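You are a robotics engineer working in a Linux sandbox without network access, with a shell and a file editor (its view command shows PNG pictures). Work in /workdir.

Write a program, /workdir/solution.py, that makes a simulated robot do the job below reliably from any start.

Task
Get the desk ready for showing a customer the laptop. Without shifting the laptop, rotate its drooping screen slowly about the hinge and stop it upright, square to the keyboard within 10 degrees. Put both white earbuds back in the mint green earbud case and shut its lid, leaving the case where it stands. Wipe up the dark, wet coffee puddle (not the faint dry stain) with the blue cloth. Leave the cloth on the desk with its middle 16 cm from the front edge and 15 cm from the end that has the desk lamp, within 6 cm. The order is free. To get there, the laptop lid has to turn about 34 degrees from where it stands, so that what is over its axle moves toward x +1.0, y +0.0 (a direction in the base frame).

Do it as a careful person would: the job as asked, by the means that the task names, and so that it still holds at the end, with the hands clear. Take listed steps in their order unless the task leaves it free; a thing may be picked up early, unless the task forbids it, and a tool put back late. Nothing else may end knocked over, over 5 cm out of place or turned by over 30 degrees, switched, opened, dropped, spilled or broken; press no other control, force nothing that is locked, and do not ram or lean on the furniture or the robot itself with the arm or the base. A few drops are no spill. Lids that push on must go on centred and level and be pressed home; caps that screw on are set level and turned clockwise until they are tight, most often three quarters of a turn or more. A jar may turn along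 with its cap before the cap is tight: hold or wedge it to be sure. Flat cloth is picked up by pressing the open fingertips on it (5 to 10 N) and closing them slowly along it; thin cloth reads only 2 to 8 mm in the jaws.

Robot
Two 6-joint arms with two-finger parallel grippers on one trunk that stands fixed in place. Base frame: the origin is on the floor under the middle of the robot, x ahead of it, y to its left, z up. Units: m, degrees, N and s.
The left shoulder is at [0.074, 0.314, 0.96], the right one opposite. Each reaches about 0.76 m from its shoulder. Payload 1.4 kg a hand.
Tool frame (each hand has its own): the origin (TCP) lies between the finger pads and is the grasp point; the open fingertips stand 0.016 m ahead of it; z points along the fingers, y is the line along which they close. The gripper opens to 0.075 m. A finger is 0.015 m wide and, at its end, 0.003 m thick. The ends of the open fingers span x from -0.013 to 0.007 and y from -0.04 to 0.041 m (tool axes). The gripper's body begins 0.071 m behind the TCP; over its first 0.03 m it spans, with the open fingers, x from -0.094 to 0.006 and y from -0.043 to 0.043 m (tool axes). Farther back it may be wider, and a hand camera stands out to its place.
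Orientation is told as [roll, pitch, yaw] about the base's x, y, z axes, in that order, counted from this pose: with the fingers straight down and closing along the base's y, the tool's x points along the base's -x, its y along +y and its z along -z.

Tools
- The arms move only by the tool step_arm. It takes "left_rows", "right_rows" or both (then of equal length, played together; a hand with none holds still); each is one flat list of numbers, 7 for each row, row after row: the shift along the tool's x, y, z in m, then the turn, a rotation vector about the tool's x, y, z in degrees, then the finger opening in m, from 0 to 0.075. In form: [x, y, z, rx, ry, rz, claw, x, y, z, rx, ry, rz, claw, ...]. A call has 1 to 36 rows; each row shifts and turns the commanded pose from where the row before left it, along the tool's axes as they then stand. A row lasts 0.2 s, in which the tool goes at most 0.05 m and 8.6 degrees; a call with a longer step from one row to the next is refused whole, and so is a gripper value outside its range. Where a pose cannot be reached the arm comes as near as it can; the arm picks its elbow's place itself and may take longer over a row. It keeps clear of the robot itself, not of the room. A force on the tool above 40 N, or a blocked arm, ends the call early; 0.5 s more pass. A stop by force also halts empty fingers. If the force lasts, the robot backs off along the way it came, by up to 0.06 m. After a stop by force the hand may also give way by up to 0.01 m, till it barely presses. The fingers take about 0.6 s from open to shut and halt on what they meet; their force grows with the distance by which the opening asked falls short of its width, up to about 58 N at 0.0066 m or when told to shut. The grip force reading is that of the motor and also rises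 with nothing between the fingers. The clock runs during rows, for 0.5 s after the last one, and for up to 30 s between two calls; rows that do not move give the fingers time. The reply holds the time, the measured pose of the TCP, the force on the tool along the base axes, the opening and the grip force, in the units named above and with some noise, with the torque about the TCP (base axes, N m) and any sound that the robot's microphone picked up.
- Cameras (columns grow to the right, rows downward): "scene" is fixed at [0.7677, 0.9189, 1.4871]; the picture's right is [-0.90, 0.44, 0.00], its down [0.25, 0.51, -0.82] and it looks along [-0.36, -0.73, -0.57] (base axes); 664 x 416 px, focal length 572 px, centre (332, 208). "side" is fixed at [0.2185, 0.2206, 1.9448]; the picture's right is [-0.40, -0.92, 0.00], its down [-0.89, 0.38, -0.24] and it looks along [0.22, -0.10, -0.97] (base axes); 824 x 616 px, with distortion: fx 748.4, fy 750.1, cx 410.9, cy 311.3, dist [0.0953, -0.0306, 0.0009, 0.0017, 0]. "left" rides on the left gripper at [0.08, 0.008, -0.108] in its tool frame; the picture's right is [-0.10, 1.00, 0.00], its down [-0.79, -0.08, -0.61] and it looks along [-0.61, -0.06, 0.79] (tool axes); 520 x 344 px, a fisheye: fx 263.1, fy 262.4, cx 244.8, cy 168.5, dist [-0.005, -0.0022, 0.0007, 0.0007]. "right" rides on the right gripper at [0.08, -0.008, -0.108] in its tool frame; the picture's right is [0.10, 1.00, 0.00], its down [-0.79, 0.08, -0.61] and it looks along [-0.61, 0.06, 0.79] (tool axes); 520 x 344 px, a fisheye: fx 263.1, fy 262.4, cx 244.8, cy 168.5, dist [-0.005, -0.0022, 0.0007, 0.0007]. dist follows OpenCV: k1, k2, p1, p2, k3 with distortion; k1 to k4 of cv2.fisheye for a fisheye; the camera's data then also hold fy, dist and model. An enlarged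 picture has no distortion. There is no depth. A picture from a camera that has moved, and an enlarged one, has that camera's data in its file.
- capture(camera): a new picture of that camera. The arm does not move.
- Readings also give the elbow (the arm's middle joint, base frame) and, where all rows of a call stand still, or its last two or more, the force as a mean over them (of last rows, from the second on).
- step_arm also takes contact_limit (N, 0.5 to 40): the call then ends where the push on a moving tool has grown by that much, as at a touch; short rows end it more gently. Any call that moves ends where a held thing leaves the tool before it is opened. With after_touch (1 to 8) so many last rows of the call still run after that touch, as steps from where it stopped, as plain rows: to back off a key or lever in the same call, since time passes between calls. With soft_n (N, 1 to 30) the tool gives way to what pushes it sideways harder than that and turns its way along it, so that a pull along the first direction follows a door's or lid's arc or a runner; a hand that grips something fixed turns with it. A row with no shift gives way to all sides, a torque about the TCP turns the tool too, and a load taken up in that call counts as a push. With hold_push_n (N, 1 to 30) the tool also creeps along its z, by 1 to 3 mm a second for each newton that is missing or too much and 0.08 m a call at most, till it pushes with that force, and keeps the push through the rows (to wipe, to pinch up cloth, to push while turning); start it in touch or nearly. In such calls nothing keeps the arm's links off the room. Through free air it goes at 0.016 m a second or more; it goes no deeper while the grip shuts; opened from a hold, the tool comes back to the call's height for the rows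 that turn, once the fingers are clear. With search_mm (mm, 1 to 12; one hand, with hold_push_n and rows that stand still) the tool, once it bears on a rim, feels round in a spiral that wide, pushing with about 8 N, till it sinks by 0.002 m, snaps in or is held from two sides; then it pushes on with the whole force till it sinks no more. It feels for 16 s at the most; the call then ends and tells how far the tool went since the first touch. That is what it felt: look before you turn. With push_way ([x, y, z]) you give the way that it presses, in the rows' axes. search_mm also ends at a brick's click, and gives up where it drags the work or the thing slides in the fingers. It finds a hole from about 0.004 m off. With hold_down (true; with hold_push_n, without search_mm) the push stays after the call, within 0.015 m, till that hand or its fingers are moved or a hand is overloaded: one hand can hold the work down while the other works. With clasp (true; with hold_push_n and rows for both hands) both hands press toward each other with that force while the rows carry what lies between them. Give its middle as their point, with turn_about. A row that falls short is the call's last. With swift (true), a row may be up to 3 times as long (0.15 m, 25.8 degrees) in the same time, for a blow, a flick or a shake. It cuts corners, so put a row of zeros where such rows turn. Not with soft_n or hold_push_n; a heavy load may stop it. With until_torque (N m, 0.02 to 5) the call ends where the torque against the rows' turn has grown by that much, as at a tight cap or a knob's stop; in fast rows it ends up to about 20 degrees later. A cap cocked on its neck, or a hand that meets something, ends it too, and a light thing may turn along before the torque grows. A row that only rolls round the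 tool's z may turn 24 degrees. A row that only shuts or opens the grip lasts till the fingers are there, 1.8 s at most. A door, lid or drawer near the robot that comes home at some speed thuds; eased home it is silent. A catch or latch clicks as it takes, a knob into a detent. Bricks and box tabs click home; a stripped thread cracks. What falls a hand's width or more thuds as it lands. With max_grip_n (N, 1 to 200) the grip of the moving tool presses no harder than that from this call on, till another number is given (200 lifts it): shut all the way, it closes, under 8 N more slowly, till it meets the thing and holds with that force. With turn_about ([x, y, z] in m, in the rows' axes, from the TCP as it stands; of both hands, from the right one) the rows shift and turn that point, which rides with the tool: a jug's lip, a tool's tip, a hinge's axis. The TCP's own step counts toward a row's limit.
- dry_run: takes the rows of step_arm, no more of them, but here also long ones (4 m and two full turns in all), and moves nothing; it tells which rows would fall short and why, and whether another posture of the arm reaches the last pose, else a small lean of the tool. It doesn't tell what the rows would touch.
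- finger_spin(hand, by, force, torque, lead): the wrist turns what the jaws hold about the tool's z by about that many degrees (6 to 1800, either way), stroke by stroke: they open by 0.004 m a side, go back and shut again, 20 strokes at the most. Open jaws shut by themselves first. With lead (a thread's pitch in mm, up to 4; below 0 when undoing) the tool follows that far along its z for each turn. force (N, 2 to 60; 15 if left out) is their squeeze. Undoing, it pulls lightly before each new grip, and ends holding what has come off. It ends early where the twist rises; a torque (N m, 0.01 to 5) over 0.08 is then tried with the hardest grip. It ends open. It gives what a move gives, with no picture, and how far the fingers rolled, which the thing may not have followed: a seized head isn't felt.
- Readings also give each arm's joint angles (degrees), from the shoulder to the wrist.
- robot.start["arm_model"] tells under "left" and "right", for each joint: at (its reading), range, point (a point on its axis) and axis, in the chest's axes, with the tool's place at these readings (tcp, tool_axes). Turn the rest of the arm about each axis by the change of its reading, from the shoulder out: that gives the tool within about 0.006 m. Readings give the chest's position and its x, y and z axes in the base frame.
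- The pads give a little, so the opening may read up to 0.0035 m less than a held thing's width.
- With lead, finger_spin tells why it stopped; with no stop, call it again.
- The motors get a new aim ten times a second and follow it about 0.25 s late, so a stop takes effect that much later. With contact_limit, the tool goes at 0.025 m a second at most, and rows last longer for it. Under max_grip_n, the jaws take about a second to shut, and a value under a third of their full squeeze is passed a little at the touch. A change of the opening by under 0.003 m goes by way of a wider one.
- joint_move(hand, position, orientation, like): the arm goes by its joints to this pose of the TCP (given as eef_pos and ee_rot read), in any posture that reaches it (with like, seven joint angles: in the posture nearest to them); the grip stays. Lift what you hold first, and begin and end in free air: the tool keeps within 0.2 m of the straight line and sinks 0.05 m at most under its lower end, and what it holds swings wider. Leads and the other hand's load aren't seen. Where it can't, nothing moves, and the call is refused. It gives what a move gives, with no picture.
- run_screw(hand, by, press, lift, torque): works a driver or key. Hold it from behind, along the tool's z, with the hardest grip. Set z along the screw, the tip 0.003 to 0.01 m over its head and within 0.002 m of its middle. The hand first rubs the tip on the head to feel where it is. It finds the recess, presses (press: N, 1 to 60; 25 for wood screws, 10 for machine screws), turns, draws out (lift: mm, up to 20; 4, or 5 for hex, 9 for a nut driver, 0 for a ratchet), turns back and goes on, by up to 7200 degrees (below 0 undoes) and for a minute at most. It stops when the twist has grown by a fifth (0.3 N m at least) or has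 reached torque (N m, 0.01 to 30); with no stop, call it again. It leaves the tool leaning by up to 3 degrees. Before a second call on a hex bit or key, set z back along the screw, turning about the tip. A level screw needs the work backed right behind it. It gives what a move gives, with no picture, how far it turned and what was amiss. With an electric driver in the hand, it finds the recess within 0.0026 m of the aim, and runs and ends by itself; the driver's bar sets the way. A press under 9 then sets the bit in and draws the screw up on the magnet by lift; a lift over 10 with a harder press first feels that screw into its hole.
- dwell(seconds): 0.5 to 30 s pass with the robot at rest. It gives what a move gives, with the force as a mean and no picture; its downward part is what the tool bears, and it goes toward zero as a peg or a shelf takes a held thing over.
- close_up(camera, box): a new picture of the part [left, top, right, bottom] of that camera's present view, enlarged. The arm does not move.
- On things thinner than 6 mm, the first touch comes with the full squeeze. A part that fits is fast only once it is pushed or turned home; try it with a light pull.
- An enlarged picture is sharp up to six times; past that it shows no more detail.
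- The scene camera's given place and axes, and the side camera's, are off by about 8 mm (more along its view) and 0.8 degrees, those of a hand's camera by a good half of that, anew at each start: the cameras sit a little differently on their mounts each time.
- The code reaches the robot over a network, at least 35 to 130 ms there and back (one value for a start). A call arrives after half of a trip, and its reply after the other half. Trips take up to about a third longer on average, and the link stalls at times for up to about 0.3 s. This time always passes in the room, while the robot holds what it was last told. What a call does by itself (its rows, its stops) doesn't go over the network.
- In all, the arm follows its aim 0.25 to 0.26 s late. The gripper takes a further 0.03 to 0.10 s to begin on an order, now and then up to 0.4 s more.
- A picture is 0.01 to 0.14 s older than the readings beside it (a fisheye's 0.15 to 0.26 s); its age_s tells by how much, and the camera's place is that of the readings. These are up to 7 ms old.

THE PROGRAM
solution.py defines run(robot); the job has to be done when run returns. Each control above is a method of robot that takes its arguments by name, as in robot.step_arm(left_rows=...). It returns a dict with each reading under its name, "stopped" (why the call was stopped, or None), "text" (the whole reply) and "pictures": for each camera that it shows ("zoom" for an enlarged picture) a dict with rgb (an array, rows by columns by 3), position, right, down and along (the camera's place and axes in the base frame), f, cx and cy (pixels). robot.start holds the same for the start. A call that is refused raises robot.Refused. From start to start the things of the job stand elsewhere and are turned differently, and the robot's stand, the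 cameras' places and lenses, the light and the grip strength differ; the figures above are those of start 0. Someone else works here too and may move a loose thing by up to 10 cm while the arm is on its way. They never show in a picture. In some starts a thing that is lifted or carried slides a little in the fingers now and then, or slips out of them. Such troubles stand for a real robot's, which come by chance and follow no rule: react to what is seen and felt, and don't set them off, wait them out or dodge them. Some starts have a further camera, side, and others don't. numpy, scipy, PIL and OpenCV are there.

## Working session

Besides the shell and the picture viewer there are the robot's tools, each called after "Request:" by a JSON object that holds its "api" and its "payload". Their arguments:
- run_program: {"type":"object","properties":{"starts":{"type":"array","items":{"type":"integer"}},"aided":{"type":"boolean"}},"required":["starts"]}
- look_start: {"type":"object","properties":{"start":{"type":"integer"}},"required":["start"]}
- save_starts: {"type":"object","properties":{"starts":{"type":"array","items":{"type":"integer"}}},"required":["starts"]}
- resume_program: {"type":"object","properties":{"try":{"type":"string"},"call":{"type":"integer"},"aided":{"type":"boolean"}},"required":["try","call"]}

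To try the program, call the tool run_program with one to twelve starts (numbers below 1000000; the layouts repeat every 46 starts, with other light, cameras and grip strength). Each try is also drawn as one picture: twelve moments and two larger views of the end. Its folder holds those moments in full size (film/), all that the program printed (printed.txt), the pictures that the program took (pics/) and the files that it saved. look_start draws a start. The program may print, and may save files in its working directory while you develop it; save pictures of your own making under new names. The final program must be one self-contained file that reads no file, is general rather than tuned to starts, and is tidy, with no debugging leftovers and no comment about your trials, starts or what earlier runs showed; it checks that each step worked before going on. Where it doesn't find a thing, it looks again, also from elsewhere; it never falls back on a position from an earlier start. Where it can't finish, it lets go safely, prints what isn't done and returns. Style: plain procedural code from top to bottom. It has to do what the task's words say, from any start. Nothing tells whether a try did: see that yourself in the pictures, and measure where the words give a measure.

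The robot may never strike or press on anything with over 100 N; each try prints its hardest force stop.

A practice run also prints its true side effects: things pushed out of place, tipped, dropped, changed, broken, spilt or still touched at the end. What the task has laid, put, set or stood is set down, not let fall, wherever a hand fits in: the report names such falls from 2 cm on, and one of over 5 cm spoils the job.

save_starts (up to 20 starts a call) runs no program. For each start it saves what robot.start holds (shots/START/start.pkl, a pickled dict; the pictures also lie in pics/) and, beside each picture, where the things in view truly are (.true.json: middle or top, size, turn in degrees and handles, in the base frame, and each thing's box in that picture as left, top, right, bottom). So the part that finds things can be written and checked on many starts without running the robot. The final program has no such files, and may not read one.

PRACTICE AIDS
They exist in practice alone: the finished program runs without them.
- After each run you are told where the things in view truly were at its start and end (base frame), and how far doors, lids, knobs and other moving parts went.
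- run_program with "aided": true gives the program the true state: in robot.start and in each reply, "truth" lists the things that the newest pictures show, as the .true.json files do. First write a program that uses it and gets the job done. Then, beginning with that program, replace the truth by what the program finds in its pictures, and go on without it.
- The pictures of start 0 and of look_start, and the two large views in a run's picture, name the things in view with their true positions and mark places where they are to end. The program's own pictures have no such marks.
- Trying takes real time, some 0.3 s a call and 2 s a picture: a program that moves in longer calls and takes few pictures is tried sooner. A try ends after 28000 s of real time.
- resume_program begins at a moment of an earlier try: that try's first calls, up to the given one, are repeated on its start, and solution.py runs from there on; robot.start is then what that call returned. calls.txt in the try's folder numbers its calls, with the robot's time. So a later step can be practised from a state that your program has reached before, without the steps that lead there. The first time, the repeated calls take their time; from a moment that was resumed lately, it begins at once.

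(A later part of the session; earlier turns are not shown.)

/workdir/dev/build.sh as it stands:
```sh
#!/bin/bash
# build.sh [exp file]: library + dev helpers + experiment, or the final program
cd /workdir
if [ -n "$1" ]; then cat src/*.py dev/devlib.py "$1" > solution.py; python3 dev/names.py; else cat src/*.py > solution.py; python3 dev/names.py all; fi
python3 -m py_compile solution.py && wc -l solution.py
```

View /workdir/view/a.png

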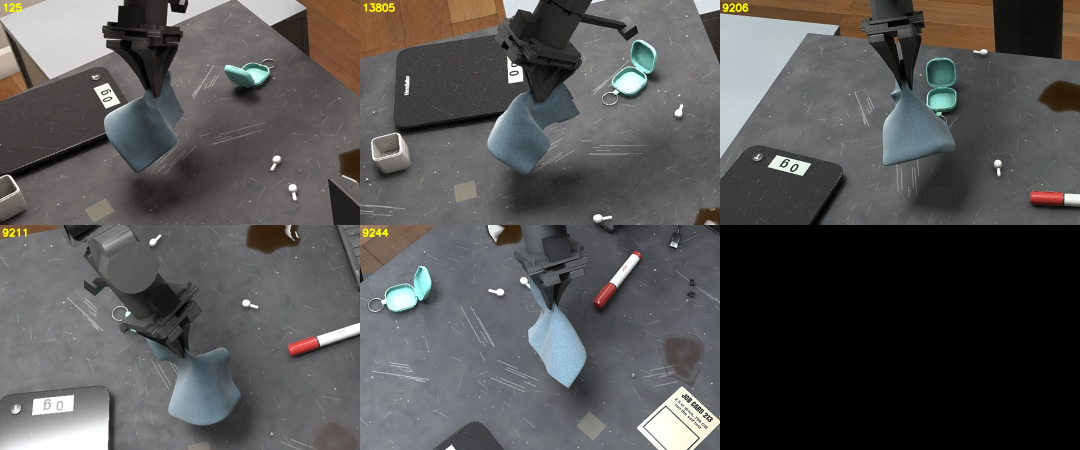

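```bash
cd /workdir; bash dev/build.sh; awk 'length>120' solution.py | wc -l; wc -l solution.py; ls runs | tail -5; cat dev/fin.py; cat dev/endv.py
```

```text
undefined: []
unused: []
1834 solution.py
0
1834 solution.py
037_start125
037_start13805
037_start9206
037_start9211
037_start9244
from off import *
import json
# fin.py RUNPREFIX [w] [starts]: for clean builds: case before shutting, case after, last zoom (puddle place)
ims=[]
for d in sorted(glob.glob(f'/workdir/runs/{sys.argv[1]}_start*')):
    n=d.split('start')[-1]
    if len(sys.argv)>3 and n not in sys.argv[3:]: continue
    z=sorted(glob.glob(d+'/pics/*_zoom.png'));hand=[f for f in z if json.load(open(f[:-3]+'json'))['position'][2]<1.25]
    for f in (hand[-3],hand[-1],z[-1]):
        im=cv2.imread(f)[:,:,::-1];h,w=im.shape[:2];im=im[:,(w-h)//2:(w+h)//2]
        ims.append(label(cv2.resize(im,(300,300),interpolation=cv2.INTER_AREA),n+' '+f.split('/')[-1][:3]))
sheet(ims,6,w=int(sys.argv[2]) if len(sys.argv)>2 else 240)
from off import *
# endv.py RUNPREFIX... : last film frame of each try
ims=[]
for r in sys.argv[1:]:
  for d in sorted(glob.glob(f'/workdir/runs/{r}_start*')):
    f=sorted(glob.glob(d+'/film/*.png'))[-1]
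    im=cv2.imread(f)[:,:,::-1]
    ims.append(label(np.ascontiguousarray(im),d.split('start')[-1]))
print(ims[0].shape)
sheet(ims,3,w=520)
```

```bash
cd /workdir; sed -n 1,520p solution.py
```

```text
"""Get the desk ready: laptop screen upright, earbuds in their shut case, puddle wiped, cloth put by."""
import itertools

import cv2
import numpy as np
from scipy import ndimage
from scipy.optimize import least_squares
from scipy.spatial import cKDTree
from scipy.spatial.transform import Rotation

HANDS = ("left", "right")
UP = np.array([0.0, 0.0, 1.0])
DESK_Z = 0.75
OPEN = 0.075

now = {}             # the newest readings
aim = {}             # each hand's wanted pose
sent = {}            # the pose last sent to each hand's motors
pressing = {}        # the force that each hand was last told to exert
jaws = {}            # the opening asked of each gripper
holding = {}         # for a hand that holds something: the pose in which it took it
lenses = {}          # each camera's data
camera_in_hand = {}  # the given place and axes of each hand's camera, in tool axes
mount = {}           # how far each hand's camera truly sits from that place
world = {}           # the things found so far


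class Trouble(Exception):
    """A step could not be finished."""


class Slip(Trouble):
    """What the fingers held has left them."""


# ---------------------------------------------------------------- geometry

def turn(axis, degrees):
    """Rotation matrices about one axis (0, 1, 2 for x, y, z) for any array of angles."""
    a = np.radians(np.asarray(degrees, float))
    i, j = (axis + 1) % 3, (axis + 2) % 3
    R = np.zeros(a.shape + (3, 3))
    R[..., axis, axis] = 1
    R[..., i, i] = R[..., j, j] = np.cos(a)
    R[..., j, i] = np.sin(a)
    R[..., i, j] = -np.sin(a)
    return R


def heading(degrees):
    return turn(2, degrees)[..., 0]


def bearing(v):
    return np.degrees(np.arctan2(v[..., 1], v[..., 0]))


def wrap(degrees, period=360):
    return (degrees + period / 2) % period - period / 2


def apply(R, v):
    return np.einsum("...ij,...j->...i", R, v)


def unit(v):
    return v / np.linalg.norm(v, axis=-1, keepdims=True)


def at_height(p, z):
    return np.array([p[0], p[1], z])


def apart(a, b):
    return float(np.hypot(a[0] - b[0], a[1] - b[1]))


def grid(*ranges):
    """Every combination of the given values, as one flat array for each range."""
    return [g.ravel().astype(float) for g in np.meshgrid(*ranges, indexing="ij")]


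def attitude(azimuth, tilt, lean=0.0):
    """Tool axes: fingers down, tilted toward the azimuth (the camera stays behind), leant to its left."""
    return turn(2, azimuth) @ turn(1, -np.asarray(tilt)) @ turn(0, lean) @ np.diag([-1.0, 1.0, -1.0])


# ---------------------------------------------------------------- the arms' kinematics and room to move

SHOULDER = {"left": np.array([0.06, 0.3, 0.96]), "right": np.array([0.06, -0.3, 0.96])}
SHOULDER_OUT, UPPER_ARM, FOREARM, FOREARM_KINK, WRIST = 0.02, 0.264, 0.2522, 13.76, 0.074
WRIST_TO_TCP = np.array([0.044, 0.0, 0.1663])
JOINT_LOW = np.array([-140, -80, 0, -86, -72, -115])
JOINT_HIGH = np.array([140, 112, 158, 86, 72, 115])
JOINT_STIFFNESS = np.array([80, 80, 80, 10, 10, 10])
JOINT_FRICTION = np.array([0.25, 0.95, 0.55, 0.43, 0.31, 0.3])
BASE_PLATE = (np.array([0.046, 0.0, 0.831]), np.eye(3), np.array([0.122, 0.44, 0.032]))
TIP = np.array([0.0005, 0.0, 0.016])
FINGER_SECTIONS = ((0.017, (-0.006, 0.007), (-0.001, 0.004)),
                   (-0.008, (-0.035, 0.008), (-0.001, 0.009)),
                   (-0.05, (-0.08, 0.009), (-0.001, 0.03)))
FINGER_OUTLINE = np.array([(x, y, z) for z, xs, ys in FINGER_SECTIONS for x in xs for y in ys])


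def solve_joints(hand, p, R, straightest=1.0):
    """Joint angles for poses, and the degrees left to the nearest limit (below 0: out of reach)."""
    w = p - apply(R, WRIST_TO_TCP) - SHOULDER[hand]
    swing = bearing(w)
    x, z = (apply(turn(2, -swing), np.broadcast_to(R[..., i], w.shape)) for i in (0, 2))
    pitch = np.arctan2(-z[..., 2], z[..., 0])
    level = -turn(1, np.degrees(pitch))[..., 2]
    roll = np.arctan2((x * np.cross(z, level)).sum(-1), (x * level).sum(-1))
    out = np.hypot(w[..., 0], w[..., 1]) - SHOULDER_OUT - WRIST * np.cos(pitch)
    rise = w[..., 2] + WRIST * np.sin(pitch)
    cosine = (out ** 2 + rise ** 2 - UPPER_ARM ** 2 - FOREARM ** 2) / (2 * UPPER_ARM * FOREARM)
    bend = np.arccos(np.clip(cosine, -1, straightest))
    lift = np.arctan2(out, rise) - np.arctan2(FOREARM * np.sin(bend), UPPER_ARM + FOREARM * np.cos(bend))
    nod = pitch - lift - bend + np.radians(90 - FOREARM_KINK)
    q = np.stack([np.radians(swing), lift, bend, nod, np.arcsin(np.clip(z[..., 1], -1, 1)), roll], -1)
    q = np.degrees(q)
    slack = np.minimum(q - JOINT_LOW, JOINT_HIGH - q).min(-1)
    return q, np.minimum(slack, (0.95 - cosine) * 100)


def arm_shape(hand, q):
    """The TCP, the tool's axes and points along the forearm and wrist for joint angles."""
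    plane = turn(2, q[..., 0])
    upper = plane @ turn(1, q[..., 1])
    fore = upper @ turn(1, q[..., 2])
    link = fore @ turn(1, q[..., 3] + FOREARM_KINK - 90)
    elbow = SHOULDER[hand] + SHOULDER_OUT * plane[..., 0] + UPPER_ARM * upper[..., 2]
    wrist = elbow + FOREARM * fore[..., 2]
    centre = wrist + WRIST * link[..., 0]
    R = link @ turn(2, q[..., 4]) @ turn(0, q[..., 5]) @ turn(1, 90)
    links = [elbow + (wrist - elbow) * s for s in (0, 0.33, 0.67, 1)] + [centre, centre + 0.045 * link[..., 2]]
    return centre + apply(R, WRIST_TO_TCP), R, np.stack(links, -2)


def hand_balls(opening):
    """Balls (x, y, z, radius in tool axes) that fill the fingers, and those of the body and camera."""
    blade = [(0.003, 0.013), (-0.004, 0.012), (0.002, 0.001), (-0.013, 0.002), (0.001, -0.012), (-0.023, -0.009),
             (0.0, -0.027), (-0.02, -0.027), (-0.037, -0.023), (-0.058, -0.038)]
    fingers = [(x, side * (opening / 2 + r), z, r) for x, z in blade for side in (-1, 1)
               for r in [0.002 + 0.12 * (0.013 - z)]]
    body = [(x, side * y, z, r) for x in (-0.008, -0.032, -0.056, -0.081) for side in (-1, 1)
            for y, z, r in ((opening / 2 + 0.014, -0.056, 0.016), (0.028, -0.074, 0.017))]
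    body += [(-0.044, 0, -0.105, 0.034), (-0.044, 0, -0.14, 0.034), (-0.085, 0, -0.1, 0.018),
             (0.092, 0, -0.118, 0.021)] + [(x, 0, -0.12, 0.012) for x in (0.005, 0.025, 0.045, 0.065)]
    return np.array(fingers), np.array(body)


def tip_depth(R, opening):
    """How far the lowest corner of the fingertips lies under the TCP."""
    corners = np.array([TIP + [x, y * (opening / 2 + 0.002), 0] for x in (-0.005, 0.005) for y in (-1, 1)])
    return -(R[..., 2, :] @ corners.T).min(-1)


def gap_to_boxes(points, radii, boxes):
    """The smallest gap between balls (second last axis) and boxes given as (middle, axes, half sizes)."""
    gap = np.full(points.shape[:-2], 1.0)
    for middle, axes, half in boxes:
        d = np.abs((points - middle) @ axes) - half
        outside = np.linalg.norm(np.maximum(d, 0), axis=-1) + np.minimum(d.max(-1), 0)
        gap = np.minimum(gap, (outside - radii).min(-1))
    return gap


def placed(balls, p, R):
    return p[..., None, :] + balls[:, :3] @ np.swapaxes(R, -1, -2)


def other_arm(hand):
    """Boxes round the other arm, as it stands."""
    other = HANDS[hand == "left"]
    (p, R), links = aim[other], arm_shape(other, solve_joints(other, *aim[other])[0])[2]
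    gripper = (p - 0.06 * R[:, 2], R, np.array([0.11, 0.07, 0.08]))
    return [(link, np.eye(3), np.full(3, 0.05)) for link in links[1:5]] + [gripper]


def clearance(hand, p, R, opening, touch=(), further=()):
    """The gap between the arm and everything known; the fingers alone may meet the things named in touch."""
    things = obstacles()
    links = arm_shape(hand, solve_joints(hand, p, R)[0])[2]
    p = np.broadcast_to(p, links.shape[:-2] + (3,))
    fingers, body = hand_balls(opening)
    robot_parts = [BASE_PLATE, (SHOULDER[hand] - 0.01 * UP, np.eye(3), np.full(3, 0.045)), *further]
    everything = robot_parts + [box for boxes in things.values() for box in boxes]
    untouchable = robot_parts + [box for name, boxes in things.items() if name not in touch for box in boxes]
    return np.minimum.reduce([gap_to_boxes(placed(fingers, p, R), fingers[:, 3], untouchable),
                              gap_to_boxes(placed(body, p, R), body[:, 3] + 0.004, everything),
                              gap_to_boxes(links, 0.045, everything)])


def best_pose(hand, points, axes, cost, opening, touch=(), room=0.015, checked=(0, -1)):
    """The cost and index of the best candidate. Each has its axes and, down the first axis, the points to reach;
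    at the checked ones it also needs room."""
    slack = solve_joints(hand, points, axes)[1].min(0)
    cost = np.where(slack > 0.5, cost + (np.maximum(6 - slack, 0) / 3) ** 2, np.inf)
    best = (np.inf, 0)
    for some in np.array_split(np.argsort(cost), len(cost) // 400 + 1):
        if cost[some[0]] >= best[0]:
            break
        gap = np.min([clearance(hand, points[i, some], axes[some], opening, touch) for i in checked], 0)
        total = np.where(gap > 0.2 * room, cost[some] + (4 * np.maximum(1 - gap / room, 0)) ** 2, np.inf)
        best = min(best, (total.min(), some[total.argmin()]))
    return best


# ---------------------------------------------------------------- the shapes of the things

LAPTOP_WIDTH, HINGE_Z = 0.275, 0.767
DISPLAY = np.array([(-0.003, -0.133, 0.0), (-0.003, 0.133, 0.0), (-0.179, 0.133, 0.0), (-0.179, -0.133, 0.0)])
TUB_HALF, TUB_RIM_Z, TUB_TO_HINGE, LID_OPEN = 0.025, 0.763, 0.026, 110.0
BUD_Z, BUD_STEM, BUD_OPENING = DESK_Z + 0.0056, 0.022, 0.034
BUD_HEAD = np.array([0.0069, 0.006, 0.0059])


def lid_axes(yaw, angle):
    """A lid's axes: x from its free edge to the hinge, y along the hinge, z out of its back."""
    return turn(2, yaw) @ turn(1, angle)


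def obstacles():
    """Boxes round the things found so far, by name."""
    things = {"desk": [(np.array([0.0, 0.0, DESK_Z - 0.5]), np.eye(3), np.array([3, 3, 0.5]))]}
    if "laptop" in world:
        hinge, yaw, angle = (world["laptop"][k] for k in ("at", "yaw", "angle"))
        axes, half = lid_axes(yaw, angle), LAPTOP_WIDTH / 2 + 0.008
        things["laptop"] = [(hinge - heading(yaw) * 0.09 - 0.008 * UP, turn(2, yaw), np.array([0.105, half, 0.009]))]
        things["screen"] = [(hinge - axes[:, 0] * 0.095, axes, np.array([0.1, half, 0.012]))]
    if "case" in world:
        middle, yaw, angle = (world["case"][k] for k in ("at", "yaw", "angle"))
        axes, hinge = lid_axes(yaw, angle), middle + heading(yaw) * TUB_TO_HINGE
        things["tub"] = [(middle - 0.007 * UP, turn(2, yaw), np.array([TUB_HALF, TUB_HALF, 0.007]))]
        things["ring"] = [(middle - heading(yaw) * 0.04 - 0.009 * UP, turn(2, yaw), np.array([0.016, 0.012, 0.004]))]
        things["lid"] = [(hinge + axes @ [-0.026, 0, 0.006], axes, np.array([0.026, TUB_HALF, 0.006]))]
    for i, bud in enumerate(world.get("buds", [])):
        things[i] = [(bud["at"] + heading(bud["yaw"]) * 0.008, turn(2, bud["yaw"]), np.array([0.014, 0.006, 0.006]))]
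    return things


# ---------------------------------------------------------------- moving

def measured(hand):
    R = Rotation.from_euler("xyz", now[hand + "_ee_rot"], degrees=True).as_matrix()
    return np.array(now[hand + "_eef_pos"]), R @ attitude(0, 0)


def send(robot, hand, joints, opening=None, **options):
    """Play a row for each set of joint angles, or several where one would be too long."""
    if opening is not None:
        jaws[hand] = opening
    before, steps = solve_joints(hand, *sent[hand])[0], []
    for q in joints:
        p, R, _ = arm_shape(hand, np.array([before, q]))
        twist = np.degrees(Rotation.from_matrix(R[0].T @ R[1]).magnitude())
        size = max(np.linalg.norm(p[1] - p[0]) / 0.044, twist / 7.8)
        steps += list(np.linspace(before, q, int(size) + 2)[1:])
        before = q
    points, axes, _ = arm_shape(hand, np.array(steps))
    for first in range(0, len(points), 36):
        rows, (p0, R0) = [], sent[hand]
        for p, R in zip(points[first:first + 36], axes[first:first + 36]):
            rows += [*(R0.T @ (p - p0)), *Rotation.from_matrix(R0.T @ R).as_rotvec(degrees=True), jaws[hand]]
            p0, R0 = p, R
        now.update(robot.step_arm(**{hand + "_rows": [float(v) for v in rows]}, **options))
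        sent[hand] = (p0, R0)
        if now["stopped"]:
            aim[hand] = sent[hand] = measured(hand)
            pressing[hand] = np.zeros(3)
            if "left the tool" in now["stopped"]:
                raise Slip("what the %s hand held slipped out" % hand)
            raise Trouble("the %s arm stopped early (%s)" % (hand, now["stopped"]))


def give_under(hand, q, force):
    """The degrees by which the soft joints give while the tool pushes with a force."""
    moved = arm_shape(hand, q + 0.01 * np.eye(6))[0] - arm_shape(hand, q)[0]
    return np.degrees(moved / np.radians(0.01) @ force / JOINT_STIFFNESS)


def follow(robot, hand, points, axes, force=np.zeros(3), **options):
    """Lead the tool through poses, with the command ahead by the joints' friction and by the force to exert."""
    before = solve_joints(hand, *measured(hand))[0]
    lead = solve_joints(hand, *sent[hand])[0] - before
    joints = []
    for p, R, push in zip(points, axes, np.broadcast_to(force, np.shape(points))):
        q = solve_joints(hand, p, R)[0]
        lead = np.clip(lead + 3 * (q - before), -JOINT_FRICTION, JOINT_FRICTION)
        joints.append(q + lead + give_under(hand, q, push))
        before = q
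    aim[hand], pressing[hand] = (points[-1], axes[-1]), push
    send(robot, hand, joints, **options)


def slide(robot, hand, p, R=None, step=0.012, rest=0, force=np.zeros(3), **options):
    """Move along a straight line while the force changes gradually, then stand still for some rows."""
    (p0, R0), force0 = aim[hand], pressing.get(hand, np.zeros(3))
    twist = np.zeros(3) if R is None else Rotation.from_matrix(R @ R0.T).as_rotvec()
    way = np.linalg.norm(p - p0) + 0.002 * np.linalg.norm(force - force0)
    count = int(np.ceil(max(way / step, np.degrees(np.linalg.norm(twist)) / 5, 1)))
    share = np.minimum(np.arange(1, count + rest + 1) / count, 1)[:, None]
    follow(robot, hand, p0 + share * (p - p0), Rotation.from_rotvec(share * twist).as_matrix() @ R0,
           force0 + share * (force - force0), **options)


def shift(robot, hand, by, **options):
    slide(robot, hand, aim[hand][0] + by, **options)


def touch_down(robot, hand, p, R, newtons):
    """Land gently, going deeper till something bears the push. Returns p at the height of that touch."""
    for _ in range(4):
        slide(robot, hand, p, R, step=0.003, rest=1, force=-newtons * UP)
        sunk, p = p[2] - measured(hand)[0][2], at_height(p, measured(hand)[0][2])
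        if sunk < 0.0005 * newtons:
            break
    return p


def set_jaws(robot, hand, opening, rows=3, **options):
    """Open or shut the fingers with the arm at rest, and return the opening that they reach."""
    send(robot, hand, [solve_joints(hand, *sent[hand])[0]] * rows, opening, **options)
    return now[hand + "_gripper_width"]


def settle(robot, hand, within=0.0012):
    """Work against friction until the reading shows the TCP at its aim."""
    p, R = aim[hand]
    wanted = solve_joints(hand, p, R)[0]
    for _ in range(5):
        if np.linalg.norm(measured(hand)[0] - p) < within:
            return
        q = solve_joints(hand, *measured(hand))[0]
        miss, lead = wanted - q, solve_joints(hand, *sent[hand])[0] - q
        lead = np.where(lead * np.sign(miss) > 0.7 * JOINT_FRICTION, lead,
                        np.clip(lead + 6 * miss, -0.7 * JOINT_FRICTION, 0.7 * JOINT_FRICTION))
        send(robot, hand, [wanted + np.clip(lead, -2 * JOINT_FRICTION, 2 * JOINT_FRICTION)] * 2)


def nearest_joints(hand, p, R):
    return np.clip(solve_joints(hand, p, R, 0.96)[0], JOINT_LOW, JOINT_HIGH)


def trace(hand, waypoints, count=30):
    """Poses along straight lines in joint space."""
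    q = np.vstack([np.linspace(a, b, count) for a, b in zip(waypoints, waypoints[1:])])
    p, R, _ = arm_shape(hand, q)
    twist = np.linalg.norm(Rotation.from_matrix(R[1:] @ R[:-1].transpose(0, 2, 1)).as_rotvec(), axis=1)
    way = np.maximum(np.linalg.norm(np.diff(p, axis=0), axis=1), 0.25 * twist)
    return q, p, R, np.concatenate([[0], np.cumsum(way + 1e-9)])


def plan_way(hand, p, R, opening, room):
    """The lowest, most direct joint path to a pose that keeps clear of everything known."""
    p0, R0 = aim[hand]
    q0, q1 = solve_joints(hand, p0, R0)[0], nearest_joints(hand, p, R)
    if np.linalg.norm(arm_shape(hand, q1)[0] - p) > 0.005:
        raise Trouble("the %s arm does not reach far enough" % hand)
    heights = (0, 0.02, 0.045, 0.08, 0.13, 0.2)
    detours = [np.zeros(3)] + [r * heading(a) for r in (0.06, 0.12, 0.2) for a in range(0, 360, 60)]
    options = sorted(itertools.product(heights, heights, detours),
                     key=lambda o: o[0] + o[1] + 0.5 * max(o[0], o[1]) + 0.6 * np.linalg.norm(o[2]))
    best, best_lack = None, np.inf
    for up0, up1, detour in options:
        a, b = nearest_joints(hand, p0 + up0 * UP, R0), nearest_joints(hand, p + up1 * UP, R)
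        middle, middle_axes, _ = arm_shape(hand, (a + b) / 2)
        waypoints = [q0, a, nearest_joints(hand, middle + detour, middle_axes), b, q1]
        _, points, axes, way = trace(hand, waypoints, 14)
        gap = clearance(hand, points, axes, opening, further=other_arm(hand))
        needed = np.minimum(room, np.minimum(gap[0] + 0.15 * way, gap[-1] + 0.15 * (way[-1] - way)) - 0.002)
        lack = (needed - gap).max()
        if lack < best_lack:
            best, best_lack = waypoints, lack
        if lack <= 0:
            break
    if best_lack > 0.6 * room:
        raise Trouble("no clear way for the %s arm" % hand)
    return best


def travel(robot, hand, p, R, opening=None, step=0.032, room=0.03):
    """Go to a pose through free air, easing in and out."""
    widest = max(jaws[hand], opening or 0, now[hand + "_gripper_width"])
    q, _, _, way = trace(hand, plan_way(hand, p, R, widest, room))
    count = int(np.ceil(way[-1] / step * 1.25)) + 1
    pace = np.minimum(np.minimum(np.arange(1, count + 1), np.arange(count, 0, -1)), 1 + count / 8)
    marks = np.cumsum(pace) / pace.sum() * way[-1]
    points, axes, _ = arm_shape(hand, np.stack([np.interp(marks, way, joint) for joint in q.T], -1))
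    follow(robot, hand, points, axes, opening=opening)


def posture(hand, swing, reach, z, tilt):
    """A pose in the arm's own upright plane."""
    return at_height(SHOULDER[hand] + reach * heading(swing), z), attitude(swing, tilt)


def park(robot, hand):
    """Put an arm aside, where it neither hides the work nor is in the other's way."""
    p, R = posture(hand, world["desk"]["yaw"] + (80 if hand == "left" else -80), 0.28, 0.96, 10)
    if hand not in holding and np.linalg.norm(aim[hand][0] - p) > 0.01:
        travel(robot, hand, p, R, OPEN, room=0.05)


def make_room(robot, hand):
    park(robot, HANDS[hand == "left"])


def overlook(robot, hand, point, height, blind_side=np.zeros(3)):
    """Hold a hand at some height with its fingers pointing at a place, and its camera off that place's blind side
    if possible. Returns whether it could."""
    make_room(robot, hand)
    swing, tilt = grid(np.arange(-90, 91, 15), np.arange(-20, 51, 5))
    R = attitude(bearing(point - SHOULDER[hand]) + swing, tilt)
    p = point + R[:, :, 2] * height / R[:, 2:, 2]
    behind = unit(p + apply(R, camera_in_hand[hand][0]) - point) @ blind_side
    cost = (swing / 60) ** 2 + (tilt / 20) ** 2 + (np.maximum(behind - 0.1, 0) / 0.08) ** 2
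    cost, k = best_pose(hand, p[None], R, cost, OPEN, room=0.04)
    if np.isfinite(cost):
        travel(robot, hand, p[k], R[k], OPEN, room=0.045)
    return np.isfinite(cost)


def set_down(robot, hand, p, R):
    """Lower what a hand holds to a pose at the desk, and let it go."""
    travel(robot, hand, p + max(aim[hand][0][2] - p[2], 0.03) * UP, R, room=0.02)
    slide(robot, hand, p + 0.003 * UP, R, step=0.008)
    set_jaws(robot, hand, now[hand + "_gripper_width"] + 0.02)
    del holding[hand]
    shift(robot, hand, 0.06 * UP)


def let_go(robot):
    """Put back whatever the hands still hold, and lift them clear of the desk."""
    for hand in HANDS:
        if hand in holding and now[hand + "_gripper_width"] > 0.0015:
            set_down(robot, hand, *holding[hand])
        holding.pop(hand, None)
        p, R = aim[hand]
        if p[2] < DESK_Z + 0.09:
            slide(robot, hand, at_height(p, DESK_Z + 0.09), R, step=0.008)


# ---------------------------------------------------------------- pictures

def project(view, points, widest=1.0):
    """Pixel positions of points; far outside the picture for those that the camera cannot see."""
    x, y, z = np.moveaxis((points - view["position"]) @ view["axes"], -1, 0)
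    k = view.get("dist", np.zeros(5))
    if view.get("model") == "fisheye":
        r = np.hypot(x, y) + 1e-9
        angle = np.arctan2(r, z)
        scale = angle * np.polyval([k[3], k[2], k[1], k[0], 1], angle ** 2) / r
        a, b, visible = x * scale, y * scale, angle < widest
    else:
        a, b = x / np.maximum(z, 1e-3), y / np.maximum(z, 1e-3)
        r2 = a * a + b * b
        scale, visible = np.polyval([k[4], k[1], k[0], 1], r2), (z > 1e-3) & (r2 < 1.2)
        a, b = (a * scale + 2 * k[2] * a * b + k[3] * (r2 + 2 * a * a),
                b * scale + 2 * k[3] * a * b + k[2] * (r2 + 2 * b * b))
    pixels = np.stack([view["f"] * a + view["cx"], view.get("fy", view["f"]) * b + view["cy"]], -1)
    return np.where(visible[..., None], pixels, -9999.0)


def rays(view, pixels):
    """Unit directions in which pixels look."""
    K = np.array([[view["f"], 0, view["cx"]], [0, view.get("fy", view["f"]), view["cy"]], [0, 0, 1.0]])
    undistort = cv2.fisheye.undistortPoints if view.get("model") == "fisheye" else cv2.undistortPoints
    flat = undistort(np.array(pixels, float).reshape(-1, 1, 2), K, np.array(view.get("dist", np.zeros(5)), float))
    d = np.column_stack([flat[:, 0], np.ones(len(flat))]) @ view["axes"].T
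    return d / np.linalg.norm(d, axis=1, keepdims=True)


def on_level(eye, point, z):
    """Where the line of sight from the eye through a point meets a height."""
    return eye + (point - eye) * (z - eye[2]) / (point[..., 2:] - eye[2])


def box_corners(middle, axes, half):
    return middle + (np.array(list(itertools.product((-1, 1), repeat=3))) * half) @ axes.T


def cover(mask, view, points):
    """Mark the outline of a convex body in a mask."""
    pixels = project(view, points, 1.5)
    pixels = pixels[pixels[:, 0] > -9999]
    if len(pixels) > 2:
        cv2.fillConvexPoly(mask, cv2.convexHull(np.round(pixels).astype(np.int32)), 1)


def own_parts(view):
    """The pixels in which the robot sees itself."""
    mask = np.zeros(view["rgb"].shape[:2], np.uint8)
    ring = heading(np.arange(0, 360, 30)) @ view["axes"].T
    for x, y in zip(*grid([-0.085, 0, 0.085], np.linspace(-0.405, 0.405, 11))):
        cover(mask, view, box_corners(BASE_PLATE[0] + [x, y, 0], np.eye(3), np.array([0.044, 0.043, 0.037])))
    for hand in HANDS:
        p, R = measured(hand)
        fingers, body = hand_balls(now[hand + "_gripper_width"])
        if hand == view["camera"]:
            for side in (-1, 1):
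                shape = FINGER_OUTLINE + [0, now[hand + "_gripper_width"] / 2, 0]
                for part in (shape[:8], shape[4:]):
                    cover(mask, view, p + (part * [1, side, 1]) @ R.T)
            if hand in holding:
                cover(mask, view, box_corners(p + R @ [0, 0, 0.011], R, np.array([0.024, 0.008, 0.008])))
            mask[max(int(project(view, p + R @ [0.007, 0, -0.05])[1]), 0):] = 1
            continue
        links = np.vstack([SHOULDER[hand] - 0.05 * UP, arm_shape(hand, solve_joints(hand, p, R)[0])[2]])
        for a, b in zip(links, links[1:]):
            cover(mask, view, np.vstack([a + 0.06 * ring, b + 0.06 * ring]))
        for ball in np.vstack([fingers, body]):
            cover(mask, view, p + R @ ball[:3] + (ball[3] + 0.015) * ring)
    return mask


def lens_axes(picture):
    return np.column_stack([picture[k] for k in ("right", "down", "along")])
```

Request:
{"api": "run_program", "payload": {"starts": [18400,18402,18403,18405,18406,18407,18411,18415,18417,18427,18429,18434]}}

```text
start 18400: the program ran to its end; ended at 361 s after 168 calls; force stops 0; side effects: none; picture: runs/038_start18400/film.png
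truly, at the start (base frame, m): laptop lid middle [0.555, 0.4, 0.844], turned to 55.9 degrees (shut 0.0, open 115.0); white earbud middle [0.412, -0.053, 0.755], turned -67.0 degrees; mint earbud case top [0.482, 0.02, 0.752], turned -97.0 degrees; white earbud middle [0.633, 0.035, 0.755], turned -179.0 degrees; mint earbud case lid middle [0.526, 0.015, 0.785], turned to 110.5 degrees (shut 0.0, open 125.0); folded blue wiping cloth middle [0.74, -0.035, 0.753], its own corners [[0.653, 0.029, 0.751], [0.653, 0.022, 0.753], [0.657, 0.024, 0.754], [0.661, 0.027, 0.756]], 27% lying open; desk front corner top [0.5, -0.1, 0.75], turned -90.0 degrees; laptop control key middle [0.502, 0.512, 0.765], slid to -0.0 (shut 0.0, open 0.001); laptop fn key middle [0.502, 0.495, 0.765], slid to -0.0 (shut 0.0, open 0.001); laptop sys key middle [0.502, 0.478, 0.765], slid to -0.0 (shut 0.0, open 0.001); laptop alt key middle [0.502, 0.462, 0.765], slid to -0.0 (shut 0.0, open 0.001); laptop shift key middle [0.519, 0.504, 0.765], slid to -0.0 (shut 0.0, open 0.001); laptop z key middle [0.519, 0.478, 0.765], slid to -0.0 (shut 0.0, open 0.001); laptop x key middle [0.519, 0.462, 0.765], slid to -0.0 (shut 0.0, open 0.001); laptop caps key middle [0.537, 0.508, 0.765], slid to -0.0 (shut 0.0, open 0.001); laptop a key middle [0.537, 0.486, 0.765], slid to -0.0 (shut 0.0, open 0.001)
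truly, at the end (base frame, m): laptop lid middle [0.613, 0.4, 0.859], turned to 93.6 degrees (shut 0.0, open 115.0); white earbud middle [0.477, 0.018, 0.758], turned -158.0 degrees; mint earbud case top [0.479, 0.021, 0.752], turned -96.0 degrees; white earbud middle [0.484, 0.032, 0.758], turned -124.0 degrees; mint earbud case lid middle [0.477, 0.021, 0.773], turned to -0.0 degrees (shut 0.0, open 125.0); folded blue wiping cloth middle [0.507, -0.21, 0.765], its own corners [[0.446, -0.214, 0.751], [0.44, -0.183, 0.756], [0.444, -0.173, 0.753], [0.451, -0.159, 0.751]], 15% lying open; desk front corner top [0.5, -0.1, 0.75], turned -90.0 degrees; laptop control key middle [0.502, 0.512, 0.765], slid to -0.0 (shut 0.0, open 0.001); laptop fn key middle [0.502, 0.495, 0.765], slid to -0.0 (shut 0.0, open 0.001)
truly, parts that move: laptop lid turns from 0 (shut) to 115 (open) degrees: 55.9 at the start, 55.9 to 93.6 on the way, 93.6 at the end; mint earbud case lid turns from 0 (shut) to 125 (open) degrees: 110.5 at the start, -0 to 110.7 on the way, -0 at the end; laptop control key slides from 0 (shut) to 1 (open) mm: -0 at the start, -0 to -0 on the way, -0 at the end; laptop fn key slides from 0 (shut) to 1 (open) mm: -0 at the start, -0 to -0 on the way, -0 at the end; laptop sys key slides from 0 (shut) to 1 (open) mm: -0 at the start, -0 to -0 on the way, -0 at the end; laptop alt key slides from 0 (shut) to 1 (open) mm: -0 at the start, -0 to -0 on the way, -0 at the end; laptop shift key slides from 0 (shut) to 1 (open) mm: -0 at the start, -0 to -0 on the way, -0 at the end; laptop z key slides from 0 (shut) to 1 (open) mm: -0 at the start, -0 to -0 on the way, -0 at the end

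start 18402: the program ran to its end; ended at 347 s after 169 calls; force stops 0; side effects: none; picture: runs/038_start18402/film.png
truly, at the start (base frame, m): laptop lid middle [0.505, 0.4, 0.844], turned to 55.9 degrees (shut 0.0, open 115.0); white earbud middle [0.515, -0.018, 0.755], turned 128.0 degrees; mint earbud case top [0.383, -0.112, 0.752], turned 129.0 degrees; white earbud middle [0.55, 0.121, 0.755], turned 22.0 degrees; mint earbud case lid middle [0.348, -0.14, 0.785], turned to 110.5 degrees (shut 0.0, open 125.0); folded blue wiping cloth middle [0.69, -0.035, 0.753], its own corners [[0.603, 0.029, 0.751], [0.603, 0.022, 0.753], [0.607, 0.024, 0.754], [0.611, 0.027, 0.756]], 27% lying open; desk front corner top [0.45, -0.1, 0.75], turned -90.0 degrees; laptop control key middle [0.452, 0.512, 0.765], slid to -0.0 (shut 0.0, open 0.001); laptop fn key middle [0.452, 0.495, 0.765], slid to -0.0 (shut 0.0, open 0.001); laptop sys key middle [0.452, 0.478, 0.765], slid to -0.0 (shut 0.0, open 0.001); laptop shift key middle [0.469, 0.504, 0.765], slid to -0.0 (shut 0.0, open 0.001); laptop alt key middle [0.452, 0.462, 0.765], slid to -0.0 (shut 0.0, open 0.001); laptop z key middle [0.469, 0.478, 0.765], slid to -0.0 (shut 0.0, open 0.001); mint earbud case middle [0.386, -0.11, 0.757], turned 129.0 degrees; laptop caps key middle [0.487, 0.508, 0.765], slid to -0.0 (shut 0.0, open 0.001); laptop x key middle [0.469, 0.462, 0.765], slid to -0.0 (shut 0.0, open 0.001)
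truly, at the end (base frame, m): laptop lid middle [0.556, 0.4, 0.859], turned to 89.8 degrees (shut 0.0, open 115.0); white earbud middle [0.391, -0.107, 0.758], turned 177.0 degrees; mint earbud case top [0.382, -0.104, 0.752], turned 134.0 degrees; white earbud middle [0.38, -0.099, 0.758], turned -6.0 degrees; mint earbud case lid middle [0.383, -0.103, 0.773], turned to 0.0 degrees (shut 0.0, open 125.0); folded blue wiping cloth middle [0.461, -0.225, 0.765], its own corners [[0.391, -0.233, 0.751], [0.398, -0.248, 0.755], [0.396, -0.231, 0.753], [0.397, -0.22, 0.751]], 13% lying open; desk front corner top [0.45, -0.1, 0.75], turned -90.0 degrees; laptop control key middle [0.452, 0.512, 0.765], slid to -0.0 (shut 0.0, open 0.001); laptop fn key middle [0.452, 0.495, 0.765], slid to -0.0 (shut 0.0, open 0.001); laptop sys key middle [0.452, 0.478, 0.765], slid to -0.0 (shut 0.0, open 0.001); laptop alt key middle [0.452, 0.462, 0.765], slid to -0.0 (shut 0.0, open 0.001); laptop shift key middle [0.469, 0.504, 0.765], slid to -0.0 (shut 0.0, open 0.001); laptop z key middle [0.469, 0.478, 0.765], slid to -0.0 (shut 0.0, open 0.001); laptop x key middle [0.47, 0.462, 0.765], slid to -0.0 (shut 0.0, open 0.001); laptop space key middle [0.452, 0.412, 0.765], slid to -0.0 (shut 0.0, open 0.001); laptop caps key middle [0.487, 0.508, 0.765], slid to -0.0 (shut 0.0, open 0.001)
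truly, parts that move: laptop lid turns from 0 (shut) to 115 (open) degrees: 55.9 at the start, 55.9 to 89.8 on the way, 89.8 at the end; mint earbud case lid turns from 0 (shut) to 125 (open) degrees: 110.5 at the start, 0 to 112.5 on the way, 0 at the end; laptop control key slides from 0 (shut) to 1 (open) mm: -0 at the start, -0 to -0 on the way, -0 at the end; laptop fn key slides from 0 (shut) to 1 (open) mm: -0 at the start, -0 to -0 on the way, -0 at the end; laptop sys key slides from 0 (shut) to 1 (open) mm: -0 at the start, -0 to -0 on the way, -0 at the end; laptop shift key slides from 0 (shut) to 1 (open) mm: -0 at the start, -0 to -0 on the way, -0 at the end; laptop alt key slides from 0 (shut) to 1 (open) mm: -0 at the start, -0 to -0 on the way, -0 at the end; laptop z key slides from 0 (shut) to 1 (open) mm: -0 at the start, -0 to -0 on the way, -0 at the end

start 18403: the program ran to its end; ended at 350 s after 165 calls; force stops 0; side effects: none; picture: runs/038_start18403/film.png
truly, at the start (base frame, m): laptop lid middle [0.555, 0.35, 0.844], turned to 55.9 degrees (shut 0.0, open 115.0); white earbud middle [0.523, 0.045, 0.755], turned 170.0 degrees; mint earbud case top [0.495, -0.154, 0.752], turned -132.0 degrees; white earbud middle [0.567, 0.087, 0.755], turned -132.0 degrees; mint earbud case lid middle [0.528, -0.184, 0.785], turned to 110.5 degrees (shut 0.0, open 125.0); folded blue wiping cloth middle [0.74, -0.085, 0.753], its own corners [[0.653, -0.021, 0.751], [0.653, -0.028, 0.753], [0.657, -0.026, 0.754], [0.661, -0.023, 0.756]], 27% lying open; desk front corner top [0.5, -0.15, 0.75], turned -90.0 degrees; mint earbud case middle [0.492, -0.152, 0.757], turned -132.0 degrees; earbud case ring middle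 [0.465, -0.122, 0.752], turned to -0.0 degrees (shut 0.0, open 100.0); laptop control key middle [0.502, 0.462, 0.765], slid to -0.0 (shut 0.0, open 0.001); laptop fn key middle [0.502, 0.445, 0.765], slid to -0.0 (shut 0.0, open 0.001); laptop sys key middle [0.502, 0.428, 0.765], slid to -0.0 (shut 0.0, open 0.001); laptop shift key middle [0.519, 0.454, 0.765], slid to -0.0 (shut 0.0, open 0.001); laptop alt key middle [0.502, 0.412, 0.765], slid to -0.0 (shut 0.0, open 0.001); laptop z key middle [0.519, 0.428, 0.765], slid to -0.0 (shut 0.0, open 0.001); laptop caps key middle [0.537, 0.458, 0.765], slid to -0.0 (shut 0.0, open 0.001)
truly, at the end (base frame, m): laptop lid middle [0.611, 0.35, 0.859], turned to 93.0 degrees (shut 0.0, open 115.0); white earbud middle [0.491, -0.16, 0.758], turned 54.0 degrees; mint earbud case top [0.491, -0.15, 0.752], turned -133.0 degrees; white earbud middle [0.496, -0.144, 0.758], turned -142.0 degrees; mint earbud case lid middle [0.49, -0.149, 0.773], turned to 0.0 degrees (shut 0.0, open 125.0); folded blue wiping cloth middle [0.511, -0.249, 0.765], its own corners [[0.476, -0.248, 0.751], [0.48, -0.239, 0.751], [0.487, -0.194, 0.751], [0.498, -0.19, 0.751]], 13% lying open; desk front corner top [0.5, -0.15, 0.75], turned -90.0 degrees
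truly, parts that move: laptop lid turns from 0 (shut) to 115 (open) degrees: 55.9 at the start, 55.9 to 93 on the way, 93 at the end; mint earbud case lid turns from 0 (shut) to 125 (open) degrees: 110.5 at the start, 0 to 110.7 on the way, 0 at the end; earbud case ring turns from 0 (shut) to 100 (open) degrees: -0 at the start, -0 to 1.2 on the way, -0 at the end; laptop control key slides from 0 (shut) to 1 (open) mm: -0 at the start, -0 to -0 on the way, -0 at the end; laptop fn key slides from 0 (shut) to 1 (open) mm: -0 at the start, -0 to -0 on the way, -0 at the end; laptop sys key slides from 0 (shut) to 1 (open) mm: -0 at the start, -0 to -0 on the way, -0 at the end; laptop shift key slides from 0 (shut) to 1 (open) mm: -0 at the start, -0 to -0 on the way, -0 at the end; laptop alt key slides from 0 (shut) to 1 (open) mm: -0 at the start, -0 to -0 on the way, -0 at the end

start 18405: the program ran to its end; ended at 362 s after 165 calls; force stops 0; side effects: none; picture: runs/038_start18405/film.png
truly, at the start (base frame, m): laptop lid middle [0.555, 0.35, 0.844], turned to 55.9 degrees (shut 0.0, open 115.0); white earbud middle [0.452, -0.133, 0.755], turned -31.0 degrees; mint earbud case top [0.515, -0.215, 0.752], turned 123.0 degrees; white earbud middle [0.615, 0.022, 0.755], turned -98.0 degrees; mint earbud case lid middle [0.477, -0.239, 0.785], turned to 110.5 degrees (shut 0.0, open 125.0); folded blue wiping cloth middle [0.74, -0.085, 0.753], its own corners [[0.653, -0.021, 0.751], [0.653, -0.028, 0.753], [0.657, -0.026, 0.754], [0.661, -0.023, 0.756]], 27% lying open; desk front corner top [0.5, -0.15, 0.75], turned -90.0 degrees; mint earbud case middle [0.518, -0.213, 0.757], turned 123.0 degrees; laptop control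 key middle [0.502, 0.462, 0.765], slid to -0.0 (shut 0.0, open 0.001); laptop fn key middle [0.502, 0.445, 0.765], slid to -0.0 (shut 0.0, open 0.001); laptop sys key middle [0.502, 0.428, 0.765], slid to -0.0 (shut 0.0, open 0.001); laptop shift key middle [0.519, 0.454, 0.765], slid to -0.0 (shut 0.0, open 0.001); laptop alt key middle [0.502, 0.412, 0.765], slid to -0.0 (shut 0.0, open 0.001); earbud case ring middle [0.554, -0.195, 0.752], turned to -0.0 degrees (shut 0.0, open 100.0); laptop z key middle [0.519, 0.428, 0.765], slid to -0.0 (shut 0.0, open 0.001); laptop caps key middle [0.537, 0.458, 0.765], slid to -0.0 (shut 0.0, open 0.001)
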